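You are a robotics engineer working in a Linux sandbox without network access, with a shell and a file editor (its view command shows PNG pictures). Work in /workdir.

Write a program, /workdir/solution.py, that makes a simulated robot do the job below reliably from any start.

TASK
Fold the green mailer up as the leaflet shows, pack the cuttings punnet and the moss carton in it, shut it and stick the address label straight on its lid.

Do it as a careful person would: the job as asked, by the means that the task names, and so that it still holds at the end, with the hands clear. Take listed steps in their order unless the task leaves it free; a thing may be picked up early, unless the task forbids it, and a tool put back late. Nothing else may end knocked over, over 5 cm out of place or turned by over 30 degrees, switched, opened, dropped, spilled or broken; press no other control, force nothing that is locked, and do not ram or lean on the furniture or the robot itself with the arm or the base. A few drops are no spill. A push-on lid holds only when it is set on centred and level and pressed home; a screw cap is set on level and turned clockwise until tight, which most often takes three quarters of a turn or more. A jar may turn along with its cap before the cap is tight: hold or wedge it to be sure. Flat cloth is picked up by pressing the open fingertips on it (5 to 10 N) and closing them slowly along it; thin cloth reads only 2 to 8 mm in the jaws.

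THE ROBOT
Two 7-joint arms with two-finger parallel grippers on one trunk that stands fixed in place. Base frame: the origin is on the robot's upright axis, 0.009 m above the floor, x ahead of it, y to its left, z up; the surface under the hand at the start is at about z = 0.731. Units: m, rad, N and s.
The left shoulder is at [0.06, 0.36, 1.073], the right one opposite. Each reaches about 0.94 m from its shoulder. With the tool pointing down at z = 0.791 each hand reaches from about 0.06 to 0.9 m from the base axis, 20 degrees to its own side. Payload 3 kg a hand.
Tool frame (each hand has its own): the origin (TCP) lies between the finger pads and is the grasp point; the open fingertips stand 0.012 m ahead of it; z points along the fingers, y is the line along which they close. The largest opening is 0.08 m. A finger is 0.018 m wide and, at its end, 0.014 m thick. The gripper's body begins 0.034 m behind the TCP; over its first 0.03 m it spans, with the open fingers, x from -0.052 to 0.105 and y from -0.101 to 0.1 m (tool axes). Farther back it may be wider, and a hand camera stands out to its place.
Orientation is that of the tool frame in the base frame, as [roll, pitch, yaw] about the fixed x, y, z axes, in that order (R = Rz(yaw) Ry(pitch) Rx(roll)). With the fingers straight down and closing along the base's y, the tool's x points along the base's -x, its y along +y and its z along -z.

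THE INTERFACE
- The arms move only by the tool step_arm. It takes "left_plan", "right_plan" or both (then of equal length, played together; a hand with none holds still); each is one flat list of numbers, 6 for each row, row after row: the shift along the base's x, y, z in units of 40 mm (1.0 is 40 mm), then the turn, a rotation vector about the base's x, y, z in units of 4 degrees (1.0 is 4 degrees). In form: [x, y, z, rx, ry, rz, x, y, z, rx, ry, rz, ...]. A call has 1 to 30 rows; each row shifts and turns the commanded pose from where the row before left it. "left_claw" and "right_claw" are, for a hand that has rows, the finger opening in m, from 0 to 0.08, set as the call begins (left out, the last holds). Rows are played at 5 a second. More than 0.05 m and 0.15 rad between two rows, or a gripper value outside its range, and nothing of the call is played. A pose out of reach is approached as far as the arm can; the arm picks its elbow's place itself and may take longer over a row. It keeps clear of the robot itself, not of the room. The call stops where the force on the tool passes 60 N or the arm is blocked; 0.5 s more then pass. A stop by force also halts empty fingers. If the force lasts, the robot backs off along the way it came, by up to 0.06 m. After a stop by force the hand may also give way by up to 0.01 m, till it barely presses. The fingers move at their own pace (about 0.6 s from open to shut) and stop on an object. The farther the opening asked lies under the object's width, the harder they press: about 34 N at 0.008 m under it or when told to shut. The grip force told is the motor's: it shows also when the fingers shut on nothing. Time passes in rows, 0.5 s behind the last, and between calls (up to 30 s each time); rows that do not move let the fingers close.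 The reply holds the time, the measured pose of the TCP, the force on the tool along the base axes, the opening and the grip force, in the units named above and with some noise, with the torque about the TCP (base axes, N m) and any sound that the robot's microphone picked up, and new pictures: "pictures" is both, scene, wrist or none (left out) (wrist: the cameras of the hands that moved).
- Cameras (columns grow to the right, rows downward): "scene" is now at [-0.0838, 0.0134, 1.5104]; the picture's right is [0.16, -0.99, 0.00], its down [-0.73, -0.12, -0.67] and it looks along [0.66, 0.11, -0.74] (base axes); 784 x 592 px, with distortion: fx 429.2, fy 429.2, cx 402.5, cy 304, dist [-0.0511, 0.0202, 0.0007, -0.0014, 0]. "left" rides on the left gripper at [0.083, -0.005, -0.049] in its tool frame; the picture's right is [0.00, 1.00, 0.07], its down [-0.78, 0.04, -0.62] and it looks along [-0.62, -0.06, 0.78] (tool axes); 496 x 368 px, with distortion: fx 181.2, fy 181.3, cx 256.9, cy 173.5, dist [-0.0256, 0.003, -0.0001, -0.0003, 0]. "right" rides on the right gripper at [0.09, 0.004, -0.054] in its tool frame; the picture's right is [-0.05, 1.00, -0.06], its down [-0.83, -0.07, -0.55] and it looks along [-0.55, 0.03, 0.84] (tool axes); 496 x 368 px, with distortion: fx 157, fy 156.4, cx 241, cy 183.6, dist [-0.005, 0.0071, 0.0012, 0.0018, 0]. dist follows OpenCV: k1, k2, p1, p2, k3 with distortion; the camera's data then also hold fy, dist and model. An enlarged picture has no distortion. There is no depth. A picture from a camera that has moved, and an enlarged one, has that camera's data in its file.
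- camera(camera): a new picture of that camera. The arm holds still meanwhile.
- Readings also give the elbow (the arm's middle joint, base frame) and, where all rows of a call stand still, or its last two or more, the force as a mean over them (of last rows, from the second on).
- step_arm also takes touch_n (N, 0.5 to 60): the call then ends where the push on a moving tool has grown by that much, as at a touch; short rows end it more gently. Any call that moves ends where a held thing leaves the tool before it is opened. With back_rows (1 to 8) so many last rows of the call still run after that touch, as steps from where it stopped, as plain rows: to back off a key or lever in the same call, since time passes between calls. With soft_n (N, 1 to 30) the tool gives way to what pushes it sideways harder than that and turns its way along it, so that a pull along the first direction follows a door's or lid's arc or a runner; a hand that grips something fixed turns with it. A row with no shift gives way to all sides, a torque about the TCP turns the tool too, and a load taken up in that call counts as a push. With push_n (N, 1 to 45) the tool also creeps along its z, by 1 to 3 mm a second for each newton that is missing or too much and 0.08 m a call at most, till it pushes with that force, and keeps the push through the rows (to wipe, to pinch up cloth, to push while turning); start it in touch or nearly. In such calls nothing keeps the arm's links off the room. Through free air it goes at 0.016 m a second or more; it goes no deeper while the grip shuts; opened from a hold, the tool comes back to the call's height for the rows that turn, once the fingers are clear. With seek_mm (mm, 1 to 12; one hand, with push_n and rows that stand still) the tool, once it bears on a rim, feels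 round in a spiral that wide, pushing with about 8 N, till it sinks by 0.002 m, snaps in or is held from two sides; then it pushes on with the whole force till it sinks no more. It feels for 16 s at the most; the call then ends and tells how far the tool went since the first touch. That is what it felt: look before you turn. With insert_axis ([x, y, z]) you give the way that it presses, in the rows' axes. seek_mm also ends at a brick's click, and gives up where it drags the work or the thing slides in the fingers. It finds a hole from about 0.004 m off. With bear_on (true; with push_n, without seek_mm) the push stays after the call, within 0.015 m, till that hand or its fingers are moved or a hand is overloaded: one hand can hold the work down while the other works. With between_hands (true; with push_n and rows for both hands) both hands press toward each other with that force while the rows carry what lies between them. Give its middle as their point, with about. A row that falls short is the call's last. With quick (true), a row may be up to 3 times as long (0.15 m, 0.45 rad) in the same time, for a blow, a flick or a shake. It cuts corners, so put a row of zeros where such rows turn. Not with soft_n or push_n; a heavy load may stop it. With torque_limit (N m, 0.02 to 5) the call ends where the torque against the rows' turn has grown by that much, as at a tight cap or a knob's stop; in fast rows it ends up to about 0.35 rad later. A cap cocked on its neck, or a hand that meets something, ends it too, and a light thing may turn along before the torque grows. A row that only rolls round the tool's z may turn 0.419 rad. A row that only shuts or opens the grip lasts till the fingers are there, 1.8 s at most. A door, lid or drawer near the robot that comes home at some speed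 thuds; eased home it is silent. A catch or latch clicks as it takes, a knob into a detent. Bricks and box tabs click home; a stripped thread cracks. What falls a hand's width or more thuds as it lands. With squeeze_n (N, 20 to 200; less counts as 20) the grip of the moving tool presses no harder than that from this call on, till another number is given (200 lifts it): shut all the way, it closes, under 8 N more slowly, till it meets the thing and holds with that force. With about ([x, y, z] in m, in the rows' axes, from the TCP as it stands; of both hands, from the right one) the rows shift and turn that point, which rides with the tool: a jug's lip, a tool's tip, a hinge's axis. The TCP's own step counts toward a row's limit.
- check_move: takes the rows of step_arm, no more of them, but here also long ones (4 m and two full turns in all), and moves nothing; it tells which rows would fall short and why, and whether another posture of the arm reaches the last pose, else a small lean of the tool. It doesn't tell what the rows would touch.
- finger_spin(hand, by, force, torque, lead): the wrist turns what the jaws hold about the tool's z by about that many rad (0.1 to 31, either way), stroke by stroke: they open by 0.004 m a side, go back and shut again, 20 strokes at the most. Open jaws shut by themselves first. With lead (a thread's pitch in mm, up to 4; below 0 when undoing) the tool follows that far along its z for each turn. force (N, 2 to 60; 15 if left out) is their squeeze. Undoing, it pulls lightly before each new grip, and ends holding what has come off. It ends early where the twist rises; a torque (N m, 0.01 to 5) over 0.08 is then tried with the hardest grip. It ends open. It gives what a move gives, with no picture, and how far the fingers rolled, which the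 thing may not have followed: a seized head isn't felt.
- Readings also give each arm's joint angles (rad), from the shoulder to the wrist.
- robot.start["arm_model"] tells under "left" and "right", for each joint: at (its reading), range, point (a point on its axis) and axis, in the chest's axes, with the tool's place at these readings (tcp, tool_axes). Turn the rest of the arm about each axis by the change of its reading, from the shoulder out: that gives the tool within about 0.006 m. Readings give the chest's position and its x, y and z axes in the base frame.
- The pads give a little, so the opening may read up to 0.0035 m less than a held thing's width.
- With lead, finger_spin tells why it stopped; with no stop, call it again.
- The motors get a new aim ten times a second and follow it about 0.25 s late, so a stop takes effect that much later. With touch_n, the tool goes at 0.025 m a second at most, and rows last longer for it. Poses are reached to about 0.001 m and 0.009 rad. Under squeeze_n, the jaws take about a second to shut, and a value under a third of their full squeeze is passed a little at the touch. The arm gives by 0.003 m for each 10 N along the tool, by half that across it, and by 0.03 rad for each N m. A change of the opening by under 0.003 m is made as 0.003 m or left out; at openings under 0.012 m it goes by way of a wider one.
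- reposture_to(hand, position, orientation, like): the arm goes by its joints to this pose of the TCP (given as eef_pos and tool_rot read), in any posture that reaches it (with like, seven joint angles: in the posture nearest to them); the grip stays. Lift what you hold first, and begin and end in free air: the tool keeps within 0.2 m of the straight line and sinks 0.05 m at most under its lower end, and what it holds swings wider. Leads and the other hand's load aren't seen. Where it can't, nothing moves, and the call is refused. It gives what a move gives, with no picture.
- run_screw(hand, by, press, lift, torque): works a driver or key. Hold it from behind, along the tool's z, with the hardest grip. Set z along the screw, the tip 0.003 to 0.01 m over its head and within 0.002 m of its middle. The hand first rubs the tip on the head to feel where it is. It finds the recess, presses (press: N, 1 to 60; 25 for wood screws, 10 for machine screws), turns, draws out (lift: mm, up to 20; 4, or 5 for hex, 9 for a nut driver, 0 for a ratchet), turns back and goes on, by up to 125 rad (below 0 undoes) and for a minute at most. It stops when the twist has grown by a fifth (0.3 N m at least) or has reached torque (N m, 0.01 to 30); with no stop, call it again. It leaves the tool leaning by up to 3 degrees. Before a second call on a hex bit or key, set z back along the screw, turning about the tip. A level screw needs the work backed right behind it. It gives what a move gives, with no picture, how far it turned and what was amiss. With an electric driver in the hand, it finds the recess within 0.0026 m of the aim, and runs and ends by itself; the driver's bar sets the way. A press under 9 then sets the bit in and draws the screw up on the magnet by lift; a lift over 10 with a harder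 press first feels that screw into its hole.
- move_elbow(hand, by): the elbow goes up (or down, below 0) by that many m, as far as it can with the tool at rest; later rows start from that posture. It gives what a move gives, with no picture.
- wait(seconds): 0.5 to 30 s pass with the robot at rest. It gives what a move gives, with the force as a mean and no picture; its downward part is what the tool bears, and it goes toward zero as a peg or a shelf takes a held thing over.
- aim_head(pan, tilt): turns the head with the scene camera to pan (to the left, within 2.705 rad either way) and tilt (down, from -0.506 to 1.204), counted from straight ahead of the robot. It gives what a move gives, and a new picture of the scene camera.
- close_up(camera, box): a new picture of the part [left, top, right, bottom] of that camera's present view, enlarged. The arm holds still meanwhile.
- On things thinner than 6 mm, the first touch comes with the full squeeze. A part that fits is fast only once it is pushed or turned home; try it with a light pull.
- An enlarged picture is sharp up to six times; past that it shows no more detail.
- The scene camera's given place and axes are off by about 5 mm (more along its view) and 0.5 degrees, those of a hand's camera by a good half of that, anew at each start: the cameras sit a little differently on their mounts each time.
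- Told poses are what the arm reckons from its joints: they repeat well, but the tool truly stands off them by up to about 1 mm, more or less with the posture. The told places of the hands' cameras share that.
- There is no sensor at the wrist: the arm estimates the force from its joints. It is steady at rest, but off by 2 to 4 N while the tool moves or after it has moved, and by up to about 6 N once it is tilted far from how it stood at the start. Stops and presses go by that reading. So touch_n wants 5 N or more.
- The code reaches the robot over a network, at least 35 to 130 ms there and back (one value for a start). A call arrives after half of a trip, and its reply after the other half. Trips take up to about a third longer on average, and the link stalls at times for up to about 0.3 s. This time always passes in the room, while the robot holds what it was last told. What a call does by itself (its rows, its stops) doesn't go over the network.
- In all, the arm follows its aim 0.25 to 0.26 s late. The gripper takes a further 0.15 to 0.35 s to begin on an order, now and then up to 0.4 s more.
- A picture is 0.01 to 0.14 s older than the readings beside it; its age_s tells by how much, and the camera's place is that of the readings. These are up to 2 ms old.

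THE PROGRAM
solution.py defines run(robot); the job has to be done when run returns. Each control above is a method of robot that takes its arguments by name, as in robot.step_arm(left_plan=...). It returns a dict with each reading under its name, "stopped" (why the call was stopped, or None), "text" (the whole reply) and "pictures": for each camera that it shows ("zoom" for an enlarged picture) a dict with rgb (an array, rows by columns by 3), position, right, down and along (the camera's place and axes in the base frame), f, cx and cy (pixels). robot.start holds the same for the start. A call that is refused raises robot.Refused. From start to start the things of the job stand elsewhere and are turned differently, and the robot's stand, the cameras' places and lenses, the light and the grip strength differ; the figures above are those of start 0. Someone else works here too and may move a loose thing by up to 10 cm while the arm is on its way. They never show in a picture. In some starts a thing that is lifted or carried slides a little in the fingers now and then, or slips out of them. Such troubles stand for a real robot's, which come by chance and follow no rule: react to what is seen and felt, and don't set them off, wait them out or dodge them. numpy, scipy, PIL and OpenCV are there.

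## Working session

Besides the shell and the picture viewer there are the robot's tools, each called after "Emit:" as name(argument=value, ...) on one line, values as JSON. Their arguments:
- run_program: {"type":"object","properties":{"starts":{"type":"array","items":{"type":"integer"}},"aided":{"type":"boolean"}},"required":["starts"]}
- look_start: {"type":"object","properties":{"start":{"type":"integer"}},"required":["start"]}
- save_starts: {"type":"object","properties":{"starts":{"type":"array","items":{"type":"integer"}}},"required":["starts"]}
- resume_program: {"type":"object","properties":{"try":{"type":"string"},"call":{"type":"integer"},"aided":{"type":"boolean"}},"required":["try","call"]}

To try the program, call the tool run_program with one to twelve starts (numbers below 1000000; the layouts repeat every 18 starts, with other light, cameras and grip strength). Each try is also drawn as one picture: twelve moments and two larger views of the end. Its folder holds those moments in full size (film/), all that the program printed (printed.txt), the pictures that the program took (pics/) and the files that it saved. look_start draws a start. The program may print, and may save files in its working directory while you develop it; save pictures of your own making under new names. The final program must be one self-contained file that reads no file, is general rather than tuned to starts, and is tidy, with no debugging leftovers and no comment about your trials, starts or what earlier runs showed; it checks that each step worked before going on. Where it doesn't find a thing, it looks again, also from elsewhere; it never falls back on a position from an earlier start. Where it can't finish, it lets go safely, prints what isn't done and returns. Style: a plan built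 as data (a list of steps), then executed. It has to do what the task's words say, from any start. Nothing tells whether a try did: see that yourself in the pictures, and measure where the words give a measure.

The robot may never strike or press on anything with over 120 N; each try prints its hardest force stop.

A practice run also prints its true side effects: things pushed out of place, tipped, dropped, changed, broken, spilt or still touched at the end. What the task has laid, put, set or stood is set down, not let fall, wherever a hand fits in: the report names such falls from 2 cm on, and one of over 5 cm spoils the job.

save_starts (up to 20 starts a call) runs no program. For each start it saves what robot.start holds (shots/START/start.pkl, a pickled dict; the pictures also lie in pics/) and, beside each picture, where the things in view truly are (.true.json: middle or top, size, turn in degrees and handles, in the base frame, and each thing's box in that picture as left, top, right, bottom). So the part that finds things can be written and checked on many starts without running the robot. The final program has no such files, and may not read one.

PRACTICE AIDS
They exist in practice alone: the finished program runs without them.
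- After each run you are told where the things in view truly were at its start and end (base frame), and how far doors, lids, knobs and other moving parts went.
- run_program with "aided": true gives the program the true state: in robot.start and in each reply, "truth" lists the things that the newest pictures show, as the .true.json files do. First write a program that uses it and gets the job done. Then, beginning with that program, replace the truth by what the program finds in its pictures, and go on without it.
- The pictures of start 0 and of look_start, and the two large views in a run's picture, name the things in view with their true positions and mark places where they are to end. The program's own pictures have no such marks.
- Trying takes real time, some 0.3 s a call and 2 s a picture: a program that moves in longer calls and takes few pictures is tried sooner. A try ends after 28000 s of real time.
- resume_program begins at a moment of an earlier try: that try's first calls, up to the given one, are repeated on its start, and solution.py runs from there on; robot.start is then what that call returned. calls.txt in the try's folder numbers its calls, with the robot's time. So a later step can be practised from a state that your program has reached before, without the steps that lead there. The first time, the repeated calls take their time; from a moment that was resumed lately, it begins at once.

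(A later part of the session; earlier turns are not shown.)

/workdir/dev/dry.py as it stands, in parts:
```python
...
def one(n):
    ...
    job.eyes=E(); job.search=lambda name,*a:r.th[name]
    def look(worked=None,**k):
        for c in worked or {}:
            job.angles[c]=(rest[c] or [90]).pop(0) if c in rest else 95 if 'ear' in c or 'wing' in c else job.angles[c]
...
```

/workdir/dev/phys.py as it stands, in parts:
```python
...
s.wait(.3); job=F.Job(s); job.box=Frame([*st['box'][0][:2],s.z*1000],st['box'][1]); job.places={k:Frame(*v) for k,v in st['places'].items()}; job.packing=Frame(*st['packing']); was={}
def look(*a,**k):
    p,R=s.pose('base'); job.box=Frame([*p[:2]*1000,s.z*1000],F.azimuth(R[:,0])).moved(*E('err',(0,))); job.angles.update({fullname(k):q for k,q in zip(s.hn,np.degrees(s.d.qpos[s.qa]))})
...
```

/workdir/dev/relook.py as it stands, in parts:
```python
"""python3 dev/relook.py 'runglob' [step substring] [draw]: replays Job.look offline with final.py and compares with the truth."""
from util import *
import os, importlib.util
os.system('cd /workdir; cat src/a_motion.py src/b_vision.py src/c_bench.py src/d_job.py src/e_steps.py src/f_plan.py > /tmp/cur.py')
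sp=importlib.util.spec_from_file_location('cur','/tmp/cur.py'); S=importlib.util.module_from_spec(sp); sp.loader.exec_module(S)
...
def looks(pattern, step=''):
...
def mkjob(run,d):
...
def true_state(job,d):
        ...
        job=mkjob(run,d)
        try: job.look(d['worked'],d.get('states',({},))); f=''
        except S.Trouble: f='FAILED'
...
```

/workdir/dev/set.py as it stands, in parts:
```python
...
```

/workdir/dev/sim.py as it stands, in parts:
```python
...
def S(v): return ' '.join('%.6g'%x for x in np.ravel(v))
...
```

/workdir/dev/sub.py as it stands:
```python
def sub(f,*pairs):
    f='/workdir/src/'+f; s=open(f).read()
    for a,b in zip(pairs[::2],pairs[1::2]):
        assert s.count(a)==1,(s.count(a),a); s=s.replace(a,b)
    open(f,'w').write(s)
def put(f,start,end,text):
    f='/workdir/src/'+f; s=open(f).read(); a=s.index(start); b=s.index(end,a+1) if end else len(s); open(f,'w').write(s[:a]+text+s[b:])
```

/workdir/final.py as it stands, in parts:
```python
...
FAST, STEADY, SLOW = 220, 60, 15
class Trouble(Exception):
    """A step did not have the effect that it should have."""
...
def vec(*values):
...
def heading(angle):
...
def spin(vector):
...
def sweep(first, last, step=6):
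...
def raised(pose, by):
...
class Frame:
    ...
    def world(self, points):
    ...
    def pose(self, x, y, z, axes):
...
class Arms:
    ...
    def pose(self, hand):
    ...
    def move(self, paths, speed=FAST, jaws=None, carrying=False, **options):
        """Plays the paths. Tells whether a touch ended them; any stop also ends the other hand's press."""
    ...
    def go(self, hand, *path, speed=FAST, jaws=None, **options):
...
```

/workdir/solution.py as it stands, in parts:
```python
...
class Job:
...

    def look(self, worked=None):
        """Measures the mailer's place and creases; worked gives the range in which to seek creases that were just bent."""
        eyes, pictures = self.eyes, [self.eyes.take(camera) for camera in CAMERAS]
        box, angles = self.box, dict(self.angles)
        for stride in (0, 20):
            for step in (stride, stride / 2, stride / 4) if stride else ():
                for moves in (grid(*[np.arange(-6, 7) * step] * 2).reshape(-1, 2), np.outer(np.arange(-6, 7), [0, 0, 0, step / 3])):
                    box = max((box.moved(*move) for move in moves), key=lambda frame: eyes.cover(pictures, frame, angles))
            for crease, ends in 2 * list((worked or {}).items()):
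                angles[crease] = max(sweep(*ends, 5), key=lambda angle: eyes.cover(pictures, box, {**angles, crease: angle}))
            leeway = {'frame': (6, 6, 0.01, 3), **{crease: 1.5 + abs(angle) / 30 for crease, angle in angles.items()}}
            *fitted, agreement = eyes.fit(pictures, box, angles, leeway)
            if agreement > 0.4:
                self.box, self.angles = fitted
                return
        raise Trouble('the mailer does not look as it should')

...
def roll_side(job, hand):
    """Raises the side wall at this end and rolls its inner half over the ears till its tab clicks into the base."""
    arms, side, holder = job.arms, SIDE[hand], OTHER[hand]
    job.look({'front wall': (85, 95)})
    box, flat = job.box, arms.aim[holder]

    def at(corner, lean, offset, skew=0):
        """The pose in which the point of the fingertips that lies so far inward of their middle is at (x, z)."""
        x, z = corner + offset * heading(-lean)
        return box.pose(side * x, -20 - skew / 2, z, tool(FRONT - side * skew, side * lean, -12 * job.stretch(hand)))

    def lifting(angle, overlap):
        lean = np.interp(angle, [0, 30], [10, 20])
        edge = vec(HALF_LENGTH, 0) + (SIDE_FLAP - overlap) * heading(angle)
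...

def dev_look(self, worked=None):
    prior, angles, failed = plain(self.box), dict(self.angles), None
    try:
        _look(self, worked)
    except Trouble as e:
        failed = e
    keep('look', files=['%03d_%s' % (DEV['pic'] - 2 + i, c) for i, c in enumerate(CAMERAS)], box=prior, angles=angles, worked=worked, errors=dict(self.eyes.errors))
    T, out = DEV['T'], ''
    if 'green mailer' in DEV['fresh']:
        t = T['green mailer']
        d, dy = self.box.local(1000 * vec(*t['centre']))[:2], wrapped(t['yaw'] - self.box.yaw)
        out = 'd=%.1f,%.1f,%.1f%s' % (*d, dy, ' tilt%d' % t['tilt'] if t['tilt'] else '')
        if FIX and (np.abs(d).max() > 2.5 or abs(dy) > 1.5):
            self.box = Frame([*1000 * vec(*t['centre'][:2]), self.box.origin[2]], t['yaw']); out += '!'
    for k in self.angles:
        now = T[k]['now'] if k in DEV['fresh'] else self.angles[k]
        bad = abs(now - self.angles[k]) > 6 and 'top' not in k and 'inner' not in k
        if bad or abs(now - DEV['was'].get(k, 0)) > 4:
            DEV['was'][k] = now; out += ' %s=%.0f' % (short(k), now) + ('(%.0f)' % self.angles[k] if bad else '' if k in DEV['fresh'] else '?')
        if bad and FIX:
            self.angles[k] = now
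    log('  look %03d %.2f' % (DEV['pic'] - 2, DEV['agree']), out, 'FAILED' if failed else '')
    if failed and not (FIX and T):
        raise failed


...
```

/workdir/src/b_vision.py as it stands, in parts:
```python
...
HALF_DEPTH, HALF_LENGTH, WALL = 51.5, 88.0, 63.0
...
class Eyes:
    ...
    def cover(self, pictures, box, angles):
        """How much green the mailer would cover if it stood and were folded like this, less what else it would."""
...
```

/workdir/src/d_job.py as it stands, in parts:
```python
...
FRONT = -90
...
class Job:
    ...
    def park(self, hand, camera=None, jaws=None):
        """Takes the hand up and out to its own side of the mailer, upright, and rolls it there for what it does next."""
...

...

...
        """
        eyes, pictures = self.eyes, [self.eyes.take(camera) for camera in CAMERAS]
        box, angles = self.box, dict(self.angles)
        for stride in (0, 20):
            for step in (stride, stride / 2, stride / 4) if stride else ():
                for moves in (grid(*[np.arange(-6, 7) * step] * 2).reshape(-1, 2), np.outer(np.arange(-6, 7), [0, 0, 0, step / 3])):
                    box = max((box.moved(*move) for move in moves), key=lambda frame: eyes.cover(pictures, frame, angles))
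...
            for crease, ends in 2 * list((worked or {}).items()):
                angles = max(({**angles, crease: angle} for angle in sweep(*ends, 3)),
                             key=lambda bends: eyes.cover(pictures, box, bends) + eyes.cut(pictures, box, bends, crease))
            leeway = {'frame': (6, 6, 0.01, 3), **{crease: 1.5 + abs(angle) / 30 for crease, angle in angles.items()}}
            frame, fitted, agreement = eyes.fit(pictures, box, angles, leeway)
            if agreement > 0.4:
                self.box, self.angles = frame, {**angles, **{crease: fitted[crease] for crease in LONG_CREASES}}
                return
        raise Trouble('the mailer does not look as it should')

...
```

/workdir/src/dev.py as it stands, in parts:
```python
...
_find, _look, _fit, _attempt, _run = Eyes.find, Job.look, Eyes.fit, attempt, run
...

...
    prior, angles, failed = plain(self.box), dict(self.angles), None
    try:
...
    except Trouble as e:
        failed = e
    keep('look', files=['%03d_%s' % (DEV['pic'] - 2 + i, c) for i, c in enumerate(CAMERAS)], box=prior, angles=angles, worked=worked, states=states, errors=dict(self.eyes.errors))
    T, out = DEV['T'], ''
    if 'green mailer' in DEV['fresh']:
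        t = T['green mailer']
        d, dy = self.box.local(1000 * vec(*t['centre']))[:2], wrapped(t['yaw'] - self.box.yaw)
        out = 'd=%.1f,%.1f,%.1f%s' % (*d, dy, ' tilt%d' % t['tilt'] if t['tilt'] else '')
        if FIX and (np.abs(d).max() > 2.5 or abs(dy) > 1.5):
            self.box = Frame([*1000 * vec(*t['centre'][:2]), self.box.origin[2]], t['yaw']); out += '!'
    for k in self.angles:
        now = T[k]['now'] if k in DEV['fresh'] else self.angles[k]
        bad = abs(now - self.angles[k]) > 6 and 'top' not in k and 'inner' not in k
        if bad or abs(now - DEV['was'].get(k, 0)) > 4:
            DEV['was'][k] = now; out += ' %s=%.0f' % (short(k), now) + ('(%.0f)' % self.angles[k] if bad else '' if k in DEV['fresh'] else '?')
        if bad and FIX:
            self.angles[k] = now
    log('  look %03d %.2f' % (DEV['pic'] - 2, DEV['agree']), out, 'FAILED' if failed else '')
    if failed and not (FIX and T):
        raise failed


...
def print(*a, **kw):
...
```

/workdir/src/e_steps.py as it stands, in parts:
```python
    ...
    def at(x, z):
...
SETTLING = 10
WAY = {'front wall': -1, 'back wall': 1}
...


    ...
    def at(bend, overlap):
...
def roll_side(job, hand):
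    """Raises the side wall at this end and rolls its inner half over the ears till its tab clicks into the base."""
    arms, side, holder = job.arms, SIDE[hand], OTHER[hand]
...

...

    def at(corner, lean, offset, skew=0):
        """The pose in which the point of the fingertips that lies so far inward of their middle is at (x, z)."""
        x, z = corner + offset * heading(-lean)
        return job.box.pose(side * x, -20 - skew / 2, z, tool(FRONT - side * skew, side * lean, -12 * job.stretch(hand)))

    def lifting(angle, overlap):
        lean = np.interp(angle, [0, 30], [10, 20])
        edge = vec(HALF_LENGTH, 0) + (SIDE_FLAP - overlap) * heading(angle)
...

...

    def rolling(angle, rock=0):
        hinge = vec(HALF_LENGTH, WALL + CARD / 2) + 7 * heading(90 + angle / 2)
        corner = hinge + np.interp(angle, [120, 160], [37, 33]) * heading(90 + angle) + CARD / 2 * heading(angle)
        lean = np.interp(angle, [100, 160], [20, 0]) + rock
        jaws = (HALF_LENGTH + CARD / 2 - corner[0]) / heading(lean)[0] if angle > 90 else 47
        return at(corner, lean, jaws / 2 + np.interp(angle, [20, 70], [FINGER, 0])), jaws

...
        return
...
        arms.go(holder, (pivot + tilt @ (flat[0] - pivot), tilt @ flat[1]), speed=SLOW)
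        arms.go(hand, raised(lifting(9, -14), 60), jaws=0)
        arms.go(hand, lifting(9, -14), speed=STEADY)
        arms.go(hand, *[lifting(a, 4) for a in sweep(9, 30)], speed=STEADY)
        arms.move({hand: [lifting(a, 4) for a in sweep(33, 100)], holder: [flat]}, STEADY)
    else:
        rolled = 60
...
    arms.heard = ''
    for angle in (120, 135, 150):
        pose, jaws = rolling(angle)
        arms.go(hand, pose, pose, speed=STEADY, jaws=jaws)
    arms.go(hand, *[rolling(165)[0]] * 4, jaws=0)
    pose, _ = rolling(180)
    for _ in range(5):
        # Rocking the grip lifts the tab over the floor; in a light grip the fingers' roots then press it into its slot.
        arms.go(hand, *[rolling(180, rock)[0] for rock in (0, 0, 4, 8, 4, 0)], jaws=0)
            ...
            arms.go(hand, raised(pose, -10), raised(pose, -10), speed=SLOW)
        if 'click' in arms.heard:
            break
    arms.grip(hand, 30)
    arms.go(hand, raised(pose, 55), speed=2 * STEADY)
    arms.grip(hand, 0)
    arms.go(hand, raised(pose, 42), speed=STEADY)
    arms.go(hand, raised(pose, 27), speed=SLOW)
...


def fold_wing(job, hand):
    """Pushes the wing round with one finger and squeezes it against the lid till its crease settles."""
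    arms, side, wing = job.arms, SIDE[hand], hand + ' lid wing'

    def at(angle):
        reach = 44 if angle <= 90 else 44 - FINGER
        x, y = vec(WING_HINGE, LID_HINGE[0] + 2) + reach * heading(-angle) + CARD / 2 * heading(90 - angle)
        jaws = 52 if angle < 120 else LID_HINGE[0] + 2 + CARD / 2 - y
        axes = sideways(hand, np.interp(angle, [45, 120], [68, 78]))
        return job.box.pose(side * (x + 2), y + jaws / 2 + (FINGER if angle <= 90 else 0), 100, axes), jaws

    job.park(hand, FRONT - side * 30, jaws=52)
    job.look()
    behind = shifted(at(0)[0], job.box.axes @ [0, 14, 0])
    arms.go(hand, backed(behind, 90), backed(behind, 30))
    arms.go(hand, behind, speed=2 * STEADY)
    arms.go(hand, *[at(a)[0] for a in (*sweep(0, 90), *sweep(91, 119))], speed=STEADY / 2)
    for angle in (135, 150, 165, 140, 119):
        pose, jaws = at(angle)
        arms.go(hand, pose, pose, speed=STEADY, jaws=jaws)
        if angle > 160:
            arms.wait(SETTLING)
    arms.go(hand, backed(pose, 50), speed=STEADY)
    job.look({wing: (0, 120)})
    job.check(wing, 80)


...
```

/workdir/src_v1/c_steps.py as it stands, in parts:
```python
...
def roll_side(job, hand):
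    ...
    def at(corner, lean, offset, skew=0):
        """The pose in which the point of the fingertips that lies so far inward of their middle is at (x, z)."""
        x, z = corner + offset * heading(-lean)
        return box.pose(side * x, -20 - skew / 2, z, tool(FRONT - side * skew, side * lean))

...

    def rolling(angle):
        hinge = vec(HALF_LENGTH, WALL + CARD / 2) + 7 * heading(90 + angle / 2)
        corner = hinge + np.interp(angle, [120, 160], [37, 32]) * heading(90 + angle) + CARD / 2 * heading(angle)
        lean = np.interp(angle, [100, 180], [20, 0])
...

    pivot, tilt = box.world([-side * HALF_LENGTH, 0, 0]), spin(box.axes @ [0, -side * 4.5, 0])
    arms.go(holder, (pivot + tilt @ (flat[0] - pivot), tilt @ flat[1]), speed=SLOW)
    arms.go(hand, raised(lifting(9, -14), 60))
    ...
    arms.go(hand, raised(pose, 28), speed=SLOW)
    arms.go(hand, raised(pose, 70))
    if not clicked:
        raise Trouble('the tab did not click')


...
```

```bash
cd /workdir/dev; python3 - <<'E'
from sub import *
sub('d_job.py','''    def look(self, worked=None):
        """Measures the mailer's place and creases; worked gives the range in which to seek creases that were just bent."""
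''','''    def look(self, worked=None, states=({},)):
        """Measures the mailer's place and creases.

        worked gives the range in which to seek each crease that was just bent, and states the ways in which
        several creases may stand together.
        """
''','''            for crease, ends in 2 * list(''','''            angles = max(({**angles, **state} for state in states), key=lambda bends: eyes.cover(pictures, box, bends))
            for crease, ends in 2 * list(''')
sub('dev.py','def dev_look(self, worked=None):','def dev_look(self, worked=None, states=({},)):','_look(self, worked)','_look(self, worked, states)','worked=worked, ','worked=worked, states=states, ')
s=open('relook.py').read().replace("job.look(d['worked'])","job.look(d['worked'],d.get('states',({},)))"); open('relook.py','w').write(s)
s=open('phys.py').read().replace("def look(worked=None,**k)","def look(*a,**k)"); open('phys.py','w').write(s)
sub('e_steps.py','''    job.look({'front wall': (85, 95)})
    box, flat = job.box, arms.aim[holder]
''','''    creases = [hand + ' ' + crease for crease in ('outer wall', 'wall top', 'inner wall')]

    def latched():
        job.look({'front wall': (85, 95)}, [dict(zip(creases, bends)) for bends in SIDE_STATES])
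        return job.angles[creases[0]] > 85
''',"        return box.pose(side * x, -20 - skew","        return job.box.pose(side * x, -20 - skew",
'''    def rolling(angle, rock=0):''','''    def propping(angle):
        return at(vec(HALF_LENGTH + 2, 0) + 52 * heading(angle), 20, -38)

    def rolling(angle, rock=0):''')
put('e_steps.py','    pivot, tilt = box.world','    arms.heard = \'\'','''    if latched():
        return
    if job.angles[creases[1]] < 15:
        # Tilting the mailer a little lifts the flat flap's end enough for a finger to get under it.
        pivot, tilt = job.box.world([-side * HALF_LENGTH, 0, 0]), spin(job.box.axes @ [0, -side * 4.5, 0])
        flat, rolled = arms.aim[holder], 10
        arms.go(holder, (pivot + tilt @ (flat[0] - pivot), tilt @ flat[1]), speed=SLOW)
        arms.go(hand, raised(lifting(9, -14), 60), jaws=0)
        arms.go(hand, lifting(9, -14), speed=STEADY)
        arms.go(hand, *[lifting(a, 4) for a in sweep(9, 30)], speed=STEADY)
        arms.move({hand: [lifting(a, 4) for a in sweep(33, 100)], holder: [flat]}, STEADY)
    else:
        rolled = 60
        arms.go(hand, raised(propping(20), 100), propping(20), speed=2 * STEADY, jaws=76)
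        arms.go(hand, *map(propping, sweep(20, 90)), speed=STEADY)
    arms.go(hand, rolling(rolled)[0], jaws=47)
    arms.go(hand, *[rolling(a)[0] for a in sweep(rolled, 100)], speed=STEADY / 2)
''')
put('e_steps.py',"    arms.go(hand, raised(pose, 70))\n","def fold_wing",'''    job.park(hand, FRONT)
    if not latched():
        raise Trouble('the tab is not in its slot')


''')
sub('e_steps.py',"WAY = {'front wall': -1, 'back wall': 1}\n","""WAY = {'front wall': -1, 'back wall': 1}
SIDE_STATES = [(90, 90, 90)] + [(wall, top, 0.7 * top) for wall in range(0, 71, 10) for top in (0, 28, 56) if top <= 2 * wall]
""")
E
cd ..; grep -n "look" dev/dry.py | cut -c1-200; python3 dev/phys.py 042_start1 12 12 "fold={'row':51,'rwt':56,'riw':37}" 2>&1 | cut -c1-200
cat > /tmp/t.py <<'E'
import sys; sys.path.insert(0,'/workdir/dev')
from relook import *
for pat in ('038*','042*','043*'):
  for run,d in looks(pat):
    if not any(w in d['step'] for w in ('roll','left wing')): continue
    o=''
    for h in S.HANDS:
        job=mkjob(run,d); cr=[h+' '+c for c in ('outer wall','wall top','inner wall')]; P=list(job.pics.values()); b,a=true_state(job,d)
        v=np.array([job.eyes.cover(P,job.box,{**job.angles,**dict(zip(cr,x))}) for x in S.SIDE_STATES]); i=v.argmax()
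        o+=' | %s true %s got %s latched-best other %.0f'%(h[0],[round(a[c]) for c in cr],np.round(S.SIDE_STATES[i]),v[0]-v[1:].max())
    print(run,o)
E
python3 /tmp/t.py
```

```text
65:    def look(worked=None,**k):
68:    job.look=look
roll the right wall in
23 r 103,-20,31  row=43 rwt=63 riw=42  | Rf/riw:1 
26 r 55,-20,65  row=87  | Rf/riw:0 Rf/row:2 rfe/row:0 
27 r 78,-20,81  row=55  | rfe/row:3 Rf/row:6 rbe/rwt:1 
29 r 72,-22,70  rbe=81 row=51 rwt=86 riw=26 [-3. -2.] | Rf/riw:38 rbe/riw:23 
30 r 74,-22,66  [-4. -3.] | rbe/riw:43 Rf/riw:56 rbe/row:0 
31 r 76,-22,64  [-5. -3.] | rbe/row:2 rbe/riw:45 Rf/riw:59 force passed its limit
TROUBLE force passed its limit
038_start1  | l true [0, 0, 0] got [0. 0. 0.] latched-best other -492 | r true [0, 0, 0] got [0. 0. 0.] latched-best other -1039
038_start1  | l true [0, 0, 0] got [10.  0.  0.] latched-best other -3697 | r true [0, 0, 0] got [0. 0. 0.] latched-best other -997
038_start3  | l true [0, 0, 0] got [0. 0. 0.] latched-best other -530 | r true [0, 0, 0] got [0. 0. 0.] latched-best other -1211
038_start3  | l true [0, 0, 0] got [20. 28. 20.] latched-best other -3129 | r true [0, 0, 0] got [0. 0. 0.] latched-best other -1093
042_start1  | l true [0, 0, 0] got [0. 0. 0.] latched-best other -503 | r true [0, 0, 0] got [0. 0. 0.] latched-best other -1048
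042_start1  | l true [0, 0, 0] got [20. 28. 20.] latched-best other -3934 | r true [0, 0, 0] got [0. 0. 0.] latched-best other -1019
042_start2  | l true [0, 0, 0] got [0. 0. 0.] latched-best other -652 | r true [0, 0, 0] got [0. 0. 0.] latched-best other -986
042_start2  | l true [0, 0, 0] got [0. 0. 0.] latched-best other -3788 | r true [0, 0, 0] got [0. 0. 0.] latched-best other -955
042_start2  | l true [0, 0, 0] got [0. 0. 0.] latched-best other -1188 | r true [90, 89, 91] got [90 90 90] latched-best other 10
042_start2  | l true [0, 0, 0] got [0. 0. 0.] latched-best other -1175 | r true [90, 89, 91] got [70.  0.  0.] latched-best other -47
042_start3  | l true [0, 0, 0] got [0. 0. 0.] latched-best other -520 | r true [0, 0, 0] got [0. 0. 0.] latched-best other -1210
042_start3  | l true [0, 0, 0] got [20. 28. 20.] latched-best other -3660 | r true [0, 0, 0] got [0. 0. 0.] latched-best other -1174
042_start4  | l true [0, 0, 0] got [0. 0. 0.] latched-best other -860 | r true [0, 0, 0] got [0. 0. 0.] latched-best other -819
042_start4  | l true [0, 0, 0] got [20. 28. 20.] latched-best other -259 | r true [0, 0, 0] got [0. 0. 0.] latched-best other -774
043_start1  | l true [0, 0, 0] got [0. 0. 0.] latched-best other -504 | r true [0, 0, 0] got [0. 0. 0.] latched-best other -1042
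043_start1  | l true [0, 0, 0] got [20. 28. 20.] latched-best other -4051 | r true [0, 0, 0] got [0. 0. 0.] latched-best other -1012
043_start1  | l true [1, 0, 0] got [0. 0. 0.] latched-best other -913 | r true [90, 90, 90] got [90 90 90] latched-best other 13
043_start1  | l true [1, 0, 0] got [0. 0. 0.] latched-best other -897 | r true [90, 90, 90] got [70. 56. 39.] latched-best other -38
043_start1  | l true [90, 92, 88] got [90 90 90] latched-best other 39 | r true [90, 90, 90] got [70. 56. 39.] latched-best other -31
043_start1  | l true [90, 92, 88] got [90 90 90] latched-best other 62 | r true [90, 90, 90] got [70. 56. 39.] latched-best other -10
```

```bash
cd /workdir/dev; python3 - <<'E'
from sub import *
sub('e_steps.py','''
    def latched():
        job.look({'front wall': (85, 95)}, [dict(zip(creases, bends)) for bends in SIDE_STATES])
        return job.angles[creases[0]] > 85
''','''    job.look({'front wall': (85, 95)}, [dict(zip(creases, bends)) for bends in UNLATCHED])
''','''    if latched():
        return
''','','''    def propping(angle):
        return at(vec(HALF_LENGTH + 2, 0) + 52 * heading(angle), 20, -38)
''','''    def propping(angle, jaws):
        return at(vec(HALF_LENGTH + 2, 0) + 52 * heading(angle), 30, -jaws / 2)
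''','''        rolled = 60
        arms.go(hand, raised(propping(20), 100), propping(20), speed=2 * STEADY, jaws=76)
        arms.go(hand, *map(propping, sweep(20, 90)), speed=STEADY)
    arms.go(hand, rolling(rolled)[0], jaws=47)
    arms.go(hand, *[rolling(a)[0] for a in sweep(rolled, 100)], speed=STEADY / 2)
''','''        arms.go(hand, raised(propping(20, 70), 100), propping(20, 70), speed=2 * STEADY, jaws=70)
        arms.go(hand, *[propping(a, 70) for a in sweep(20, 90)], speed=STEADY)
        for jaws in (62, 54, 47):
            arms.go(hand, *[propping(90, jaws)] * 2, jaws=jaws)
    arms.go(hand, rolling(100)[0], speed=STEADY / 2)
''','''        flat, rolled = arms.aim[holder], 10
''','''        flat = arms.aim[holder]
''','''holder: [flat]}, STEADY)
''','''holder: [flat]}, STEADY)
        arms.go(hand, rolling(10)[0], jaws=47)
        arms.go(hand, *[rolling(a)[0] for a in sweep(10, 94)], speed=STEADY / 2)
''','''    job.park(hand, FRONT)
    if not latched():
        raise Trouble('the tab is not in its slot')
''','''    arms.go(hand, raised(pose, 70))
    if 'click' not in arms.heard:
        raise Trouble('the tab did not click')
    job.angles.update(dict.fromkeys(creases, 90))
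''',"SIDE_STATES = [(90, 90, 90)] + [(wall, top, 0.7 * top) for wall in range(0, 71, 10) for top in (0, 28, 56) if top <= 2 * wall]","UNLATCHED = [(0, 0, 0), (25, 0, 0), (50, 0, 0), (50, 56, 37)]")
E
cd ..; python3 dev/phys.py 042_start1 12 12 "fold={'row':51,'rwt':56,'riw':37}" 2>&1 | cut -c1-150 | head -16; sed -i 's/SIDE_STATES/UNLATCHED/g; s/v\[0\]-v\[1:\].max()/v[:3].max()-v[3]/; s/latched-best other/m/' /tmp/t.py; python3 /tmp/t.py | cut -c1-120 | sed 's/true//g; s/got//g; s/_start/ /'
```

```text
roll the right wall in
23 r 107,-21,45  rbe=103 rwt=68 riw=48  | Rf/riw:27 rbe/riw:32 rfe/riw:2 
26 r 60,-20,70  rbe=91 row=88 rwt=62 riw=41  | rfe/riw:3 rbe/riw:27 Rf/riw:25 Rf/row:2 rfe/row:0 
27 r 64,-20,68   | Rf/row:3 rbe/rwt:1 
28 r 67,-20,66   | rfe/row:0 Rf/row:3 rbe/rwt:1 
29 r 70,-20,64   | Rf/row:3 rbe/rwt:1 
30 r 68,-20,56   | Rf/row:2 
31 r 70,-20,46  rwt=73 riw=47  | Rf/row:4 Rf/riw:1 rbe/rwt:0 rbe/riw:0 
32 r 73,-20,42  riw=58  | rfe/row:0 rbe/riw:5 Rf/row:5 Rf/riw:2 rbe/rwt:5 
33 r 77,-20,38  rwt=79 riw=70  | rfe/row:0 rbe/rwt:12 rbe/riw:9 Rf/row:7 Rf/riw:3 rfe/riw:0 rbe/row:1 
34 r 82,-20,37  rwt=89 riw=92 [-2. -0.] | rfe/row:1 rbe/row:1 rbe/rwt:73 rbe/riw:15 Rf/row:33 Rf/riw:30 rfe/riw:2 
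36 r 85,-20,36   | rfe/row:1 rfe/riw:9 rbe/rwt:62 rbe/riw:6 Rf/row:33 Rf/riw:34 rbe/row:4 
37 r 85,-20,36   | rfe/row:0 rfe/riw:2 rbe/rwt:49 rbe/riw:3 Rf/row:31 Rf/riw:29 
38 r 85,-20,26  bw=84  | rfe/row:0 rfe/riw:2 rbe/rwt:33 rbe/riw:2 Rf/row:12 Rf/riw:12 
40 r 84,-20,22   | rfe/row:0 rfe/riw:1 rbe/rwt:19 rbe/riw:2 Rf/row:10 Rf/riw:9 
41 r 84,-20,87   | rbe/rwt:10 
038 1  | l  [0, 0, 0]  [0 0 0] m 458 | r  [0, 0, 0]  [0 0 0] m 1031
038 1  | l  [0, 0, 0]  [0 0 0] m 3868 | r  [0, 0, 0]  [0 0 0] m 951
038 3  | l  [0, 0, 0]  [0 0 0] m 483 | r  [0, 0, 0]  [0 0 0] m 1208
038 3  | l  [0, 0, 0]  [25  0  0] m 3380 | r  [0, 0, 0]  [0 0 0] m 1043
042 1  | l  [0, 0, 0]  [0 0 0] m 463 | r  [0, 0, 0]  [0 0 0] m 1040
042 1  | l  [0, 0, 0]  [0 0 0] m 3941 | r  [0, 0, 0]  [0 0 0] m 986
042 2  | l  [0, 0, 0]  [0 0 0] m 632 | r  [0, 0, 0]  [0 0 0] m 996
042 2  | l  [0, 0, 0]  [0 0 0] m 3881 | r  [0, 0, 0]  [0 0 0] m 927
042 2  | l  [0, 0, 0]  [0 0 0] m 1219 | r  [90, 89, 91]  [50 56 37] m -16
042 2  | l  [0, 0, 0]  [0 0 0] m 1164 | r  [90, 89, 91]  [50 56 37] m -7
042 3  | l  [0, 0, 0]  [0 0 0] m 475 | r  [0, 0, 0]  [0 0 0] m 1214
042 3  | l  [0, 0, 0]  [0 0 0] m 3755 | r  [0, 0, 0]  [0 0 0] m 1133
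042 4  | l  [0, 0, 0]  [0 0 0] m 842 | r  [0, 0, 0]  [0 0 0] m 847
042 4  | l  [0, 0, 0]  [25  0  0] m 154 | r  [0, 0, 0]  [0 0 0] m 747
043 1  | l  [0, 0, 0]  [0 0 0] m 467 | r  [0, 0, 0]  [0 0 0] m 1040
043 1  | l  [0, 0, 0]  [0 0 0] m 4114 | r  [0, 0, 0]  [0 0 0] m 975
043 1  | l  [1, 0, 0]  [0 0 0] m 904 | r  [90, 90, 90]  [50 56 37] m -28
043 1  | l  [1, 0, 0]  [0 0 0] m 854 | r  [90, 90, 90]  [50  0  0] m 34
043 1  | l  [90, 92, 88]  [50 56 37] m -225 | r  [90, 90, 90]  [50  0  0] m 36
043 1  | l  [90, 92, 88]  [50 56 37] m -456 | r  [90, 90, 90]  [50 56 37] m -53
```

```bash
cd /workdir/dev; python3 - <<'E'
from sub import *
sub('e_steps.py',"return at(vec(HALF_LENGTH + 2, 0) + 52 * heading(angle), 30, -jaws / 2)","return at(vec(HALF_LENGTH + 2, 0) + (70 - angle / 5) * heading(angle), 52 - angle / 4, -jaws / 2)",
"raised(propping(20, 70), 100), propping(20, 70)","raised(propping(38, 70), 100), propping(38, 70)","propping(a, 70) for a in sweep(20, 90)","propping(a, 70) for a in sweep(38, 90)")
s=open('dry.py').read().replace("def look(worked=None,**k)","def look(worked=None,*a,**k)"); open('dry.py','w').write(s)
E
cd ..; python3 dev/phys.py 042_start1 12 12 "fold={'row':51,'rwt':56,'riw':37}" 2>&1 | cut -c1-150 | head -4; python3 dev/set.py fix=0 tries=2; python3 -m pyflakes final.py
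```

```text
roll the right wall in
23 r 113,-20,62   | 
26 r 60,-20,69  row=88  | Rf/row:2 rfe/row:0 
26 r 64,-20,67   | rfe/row:0 Rf/row:3 rbe/rwt:1 
python3.13: No module named pyflakes
```

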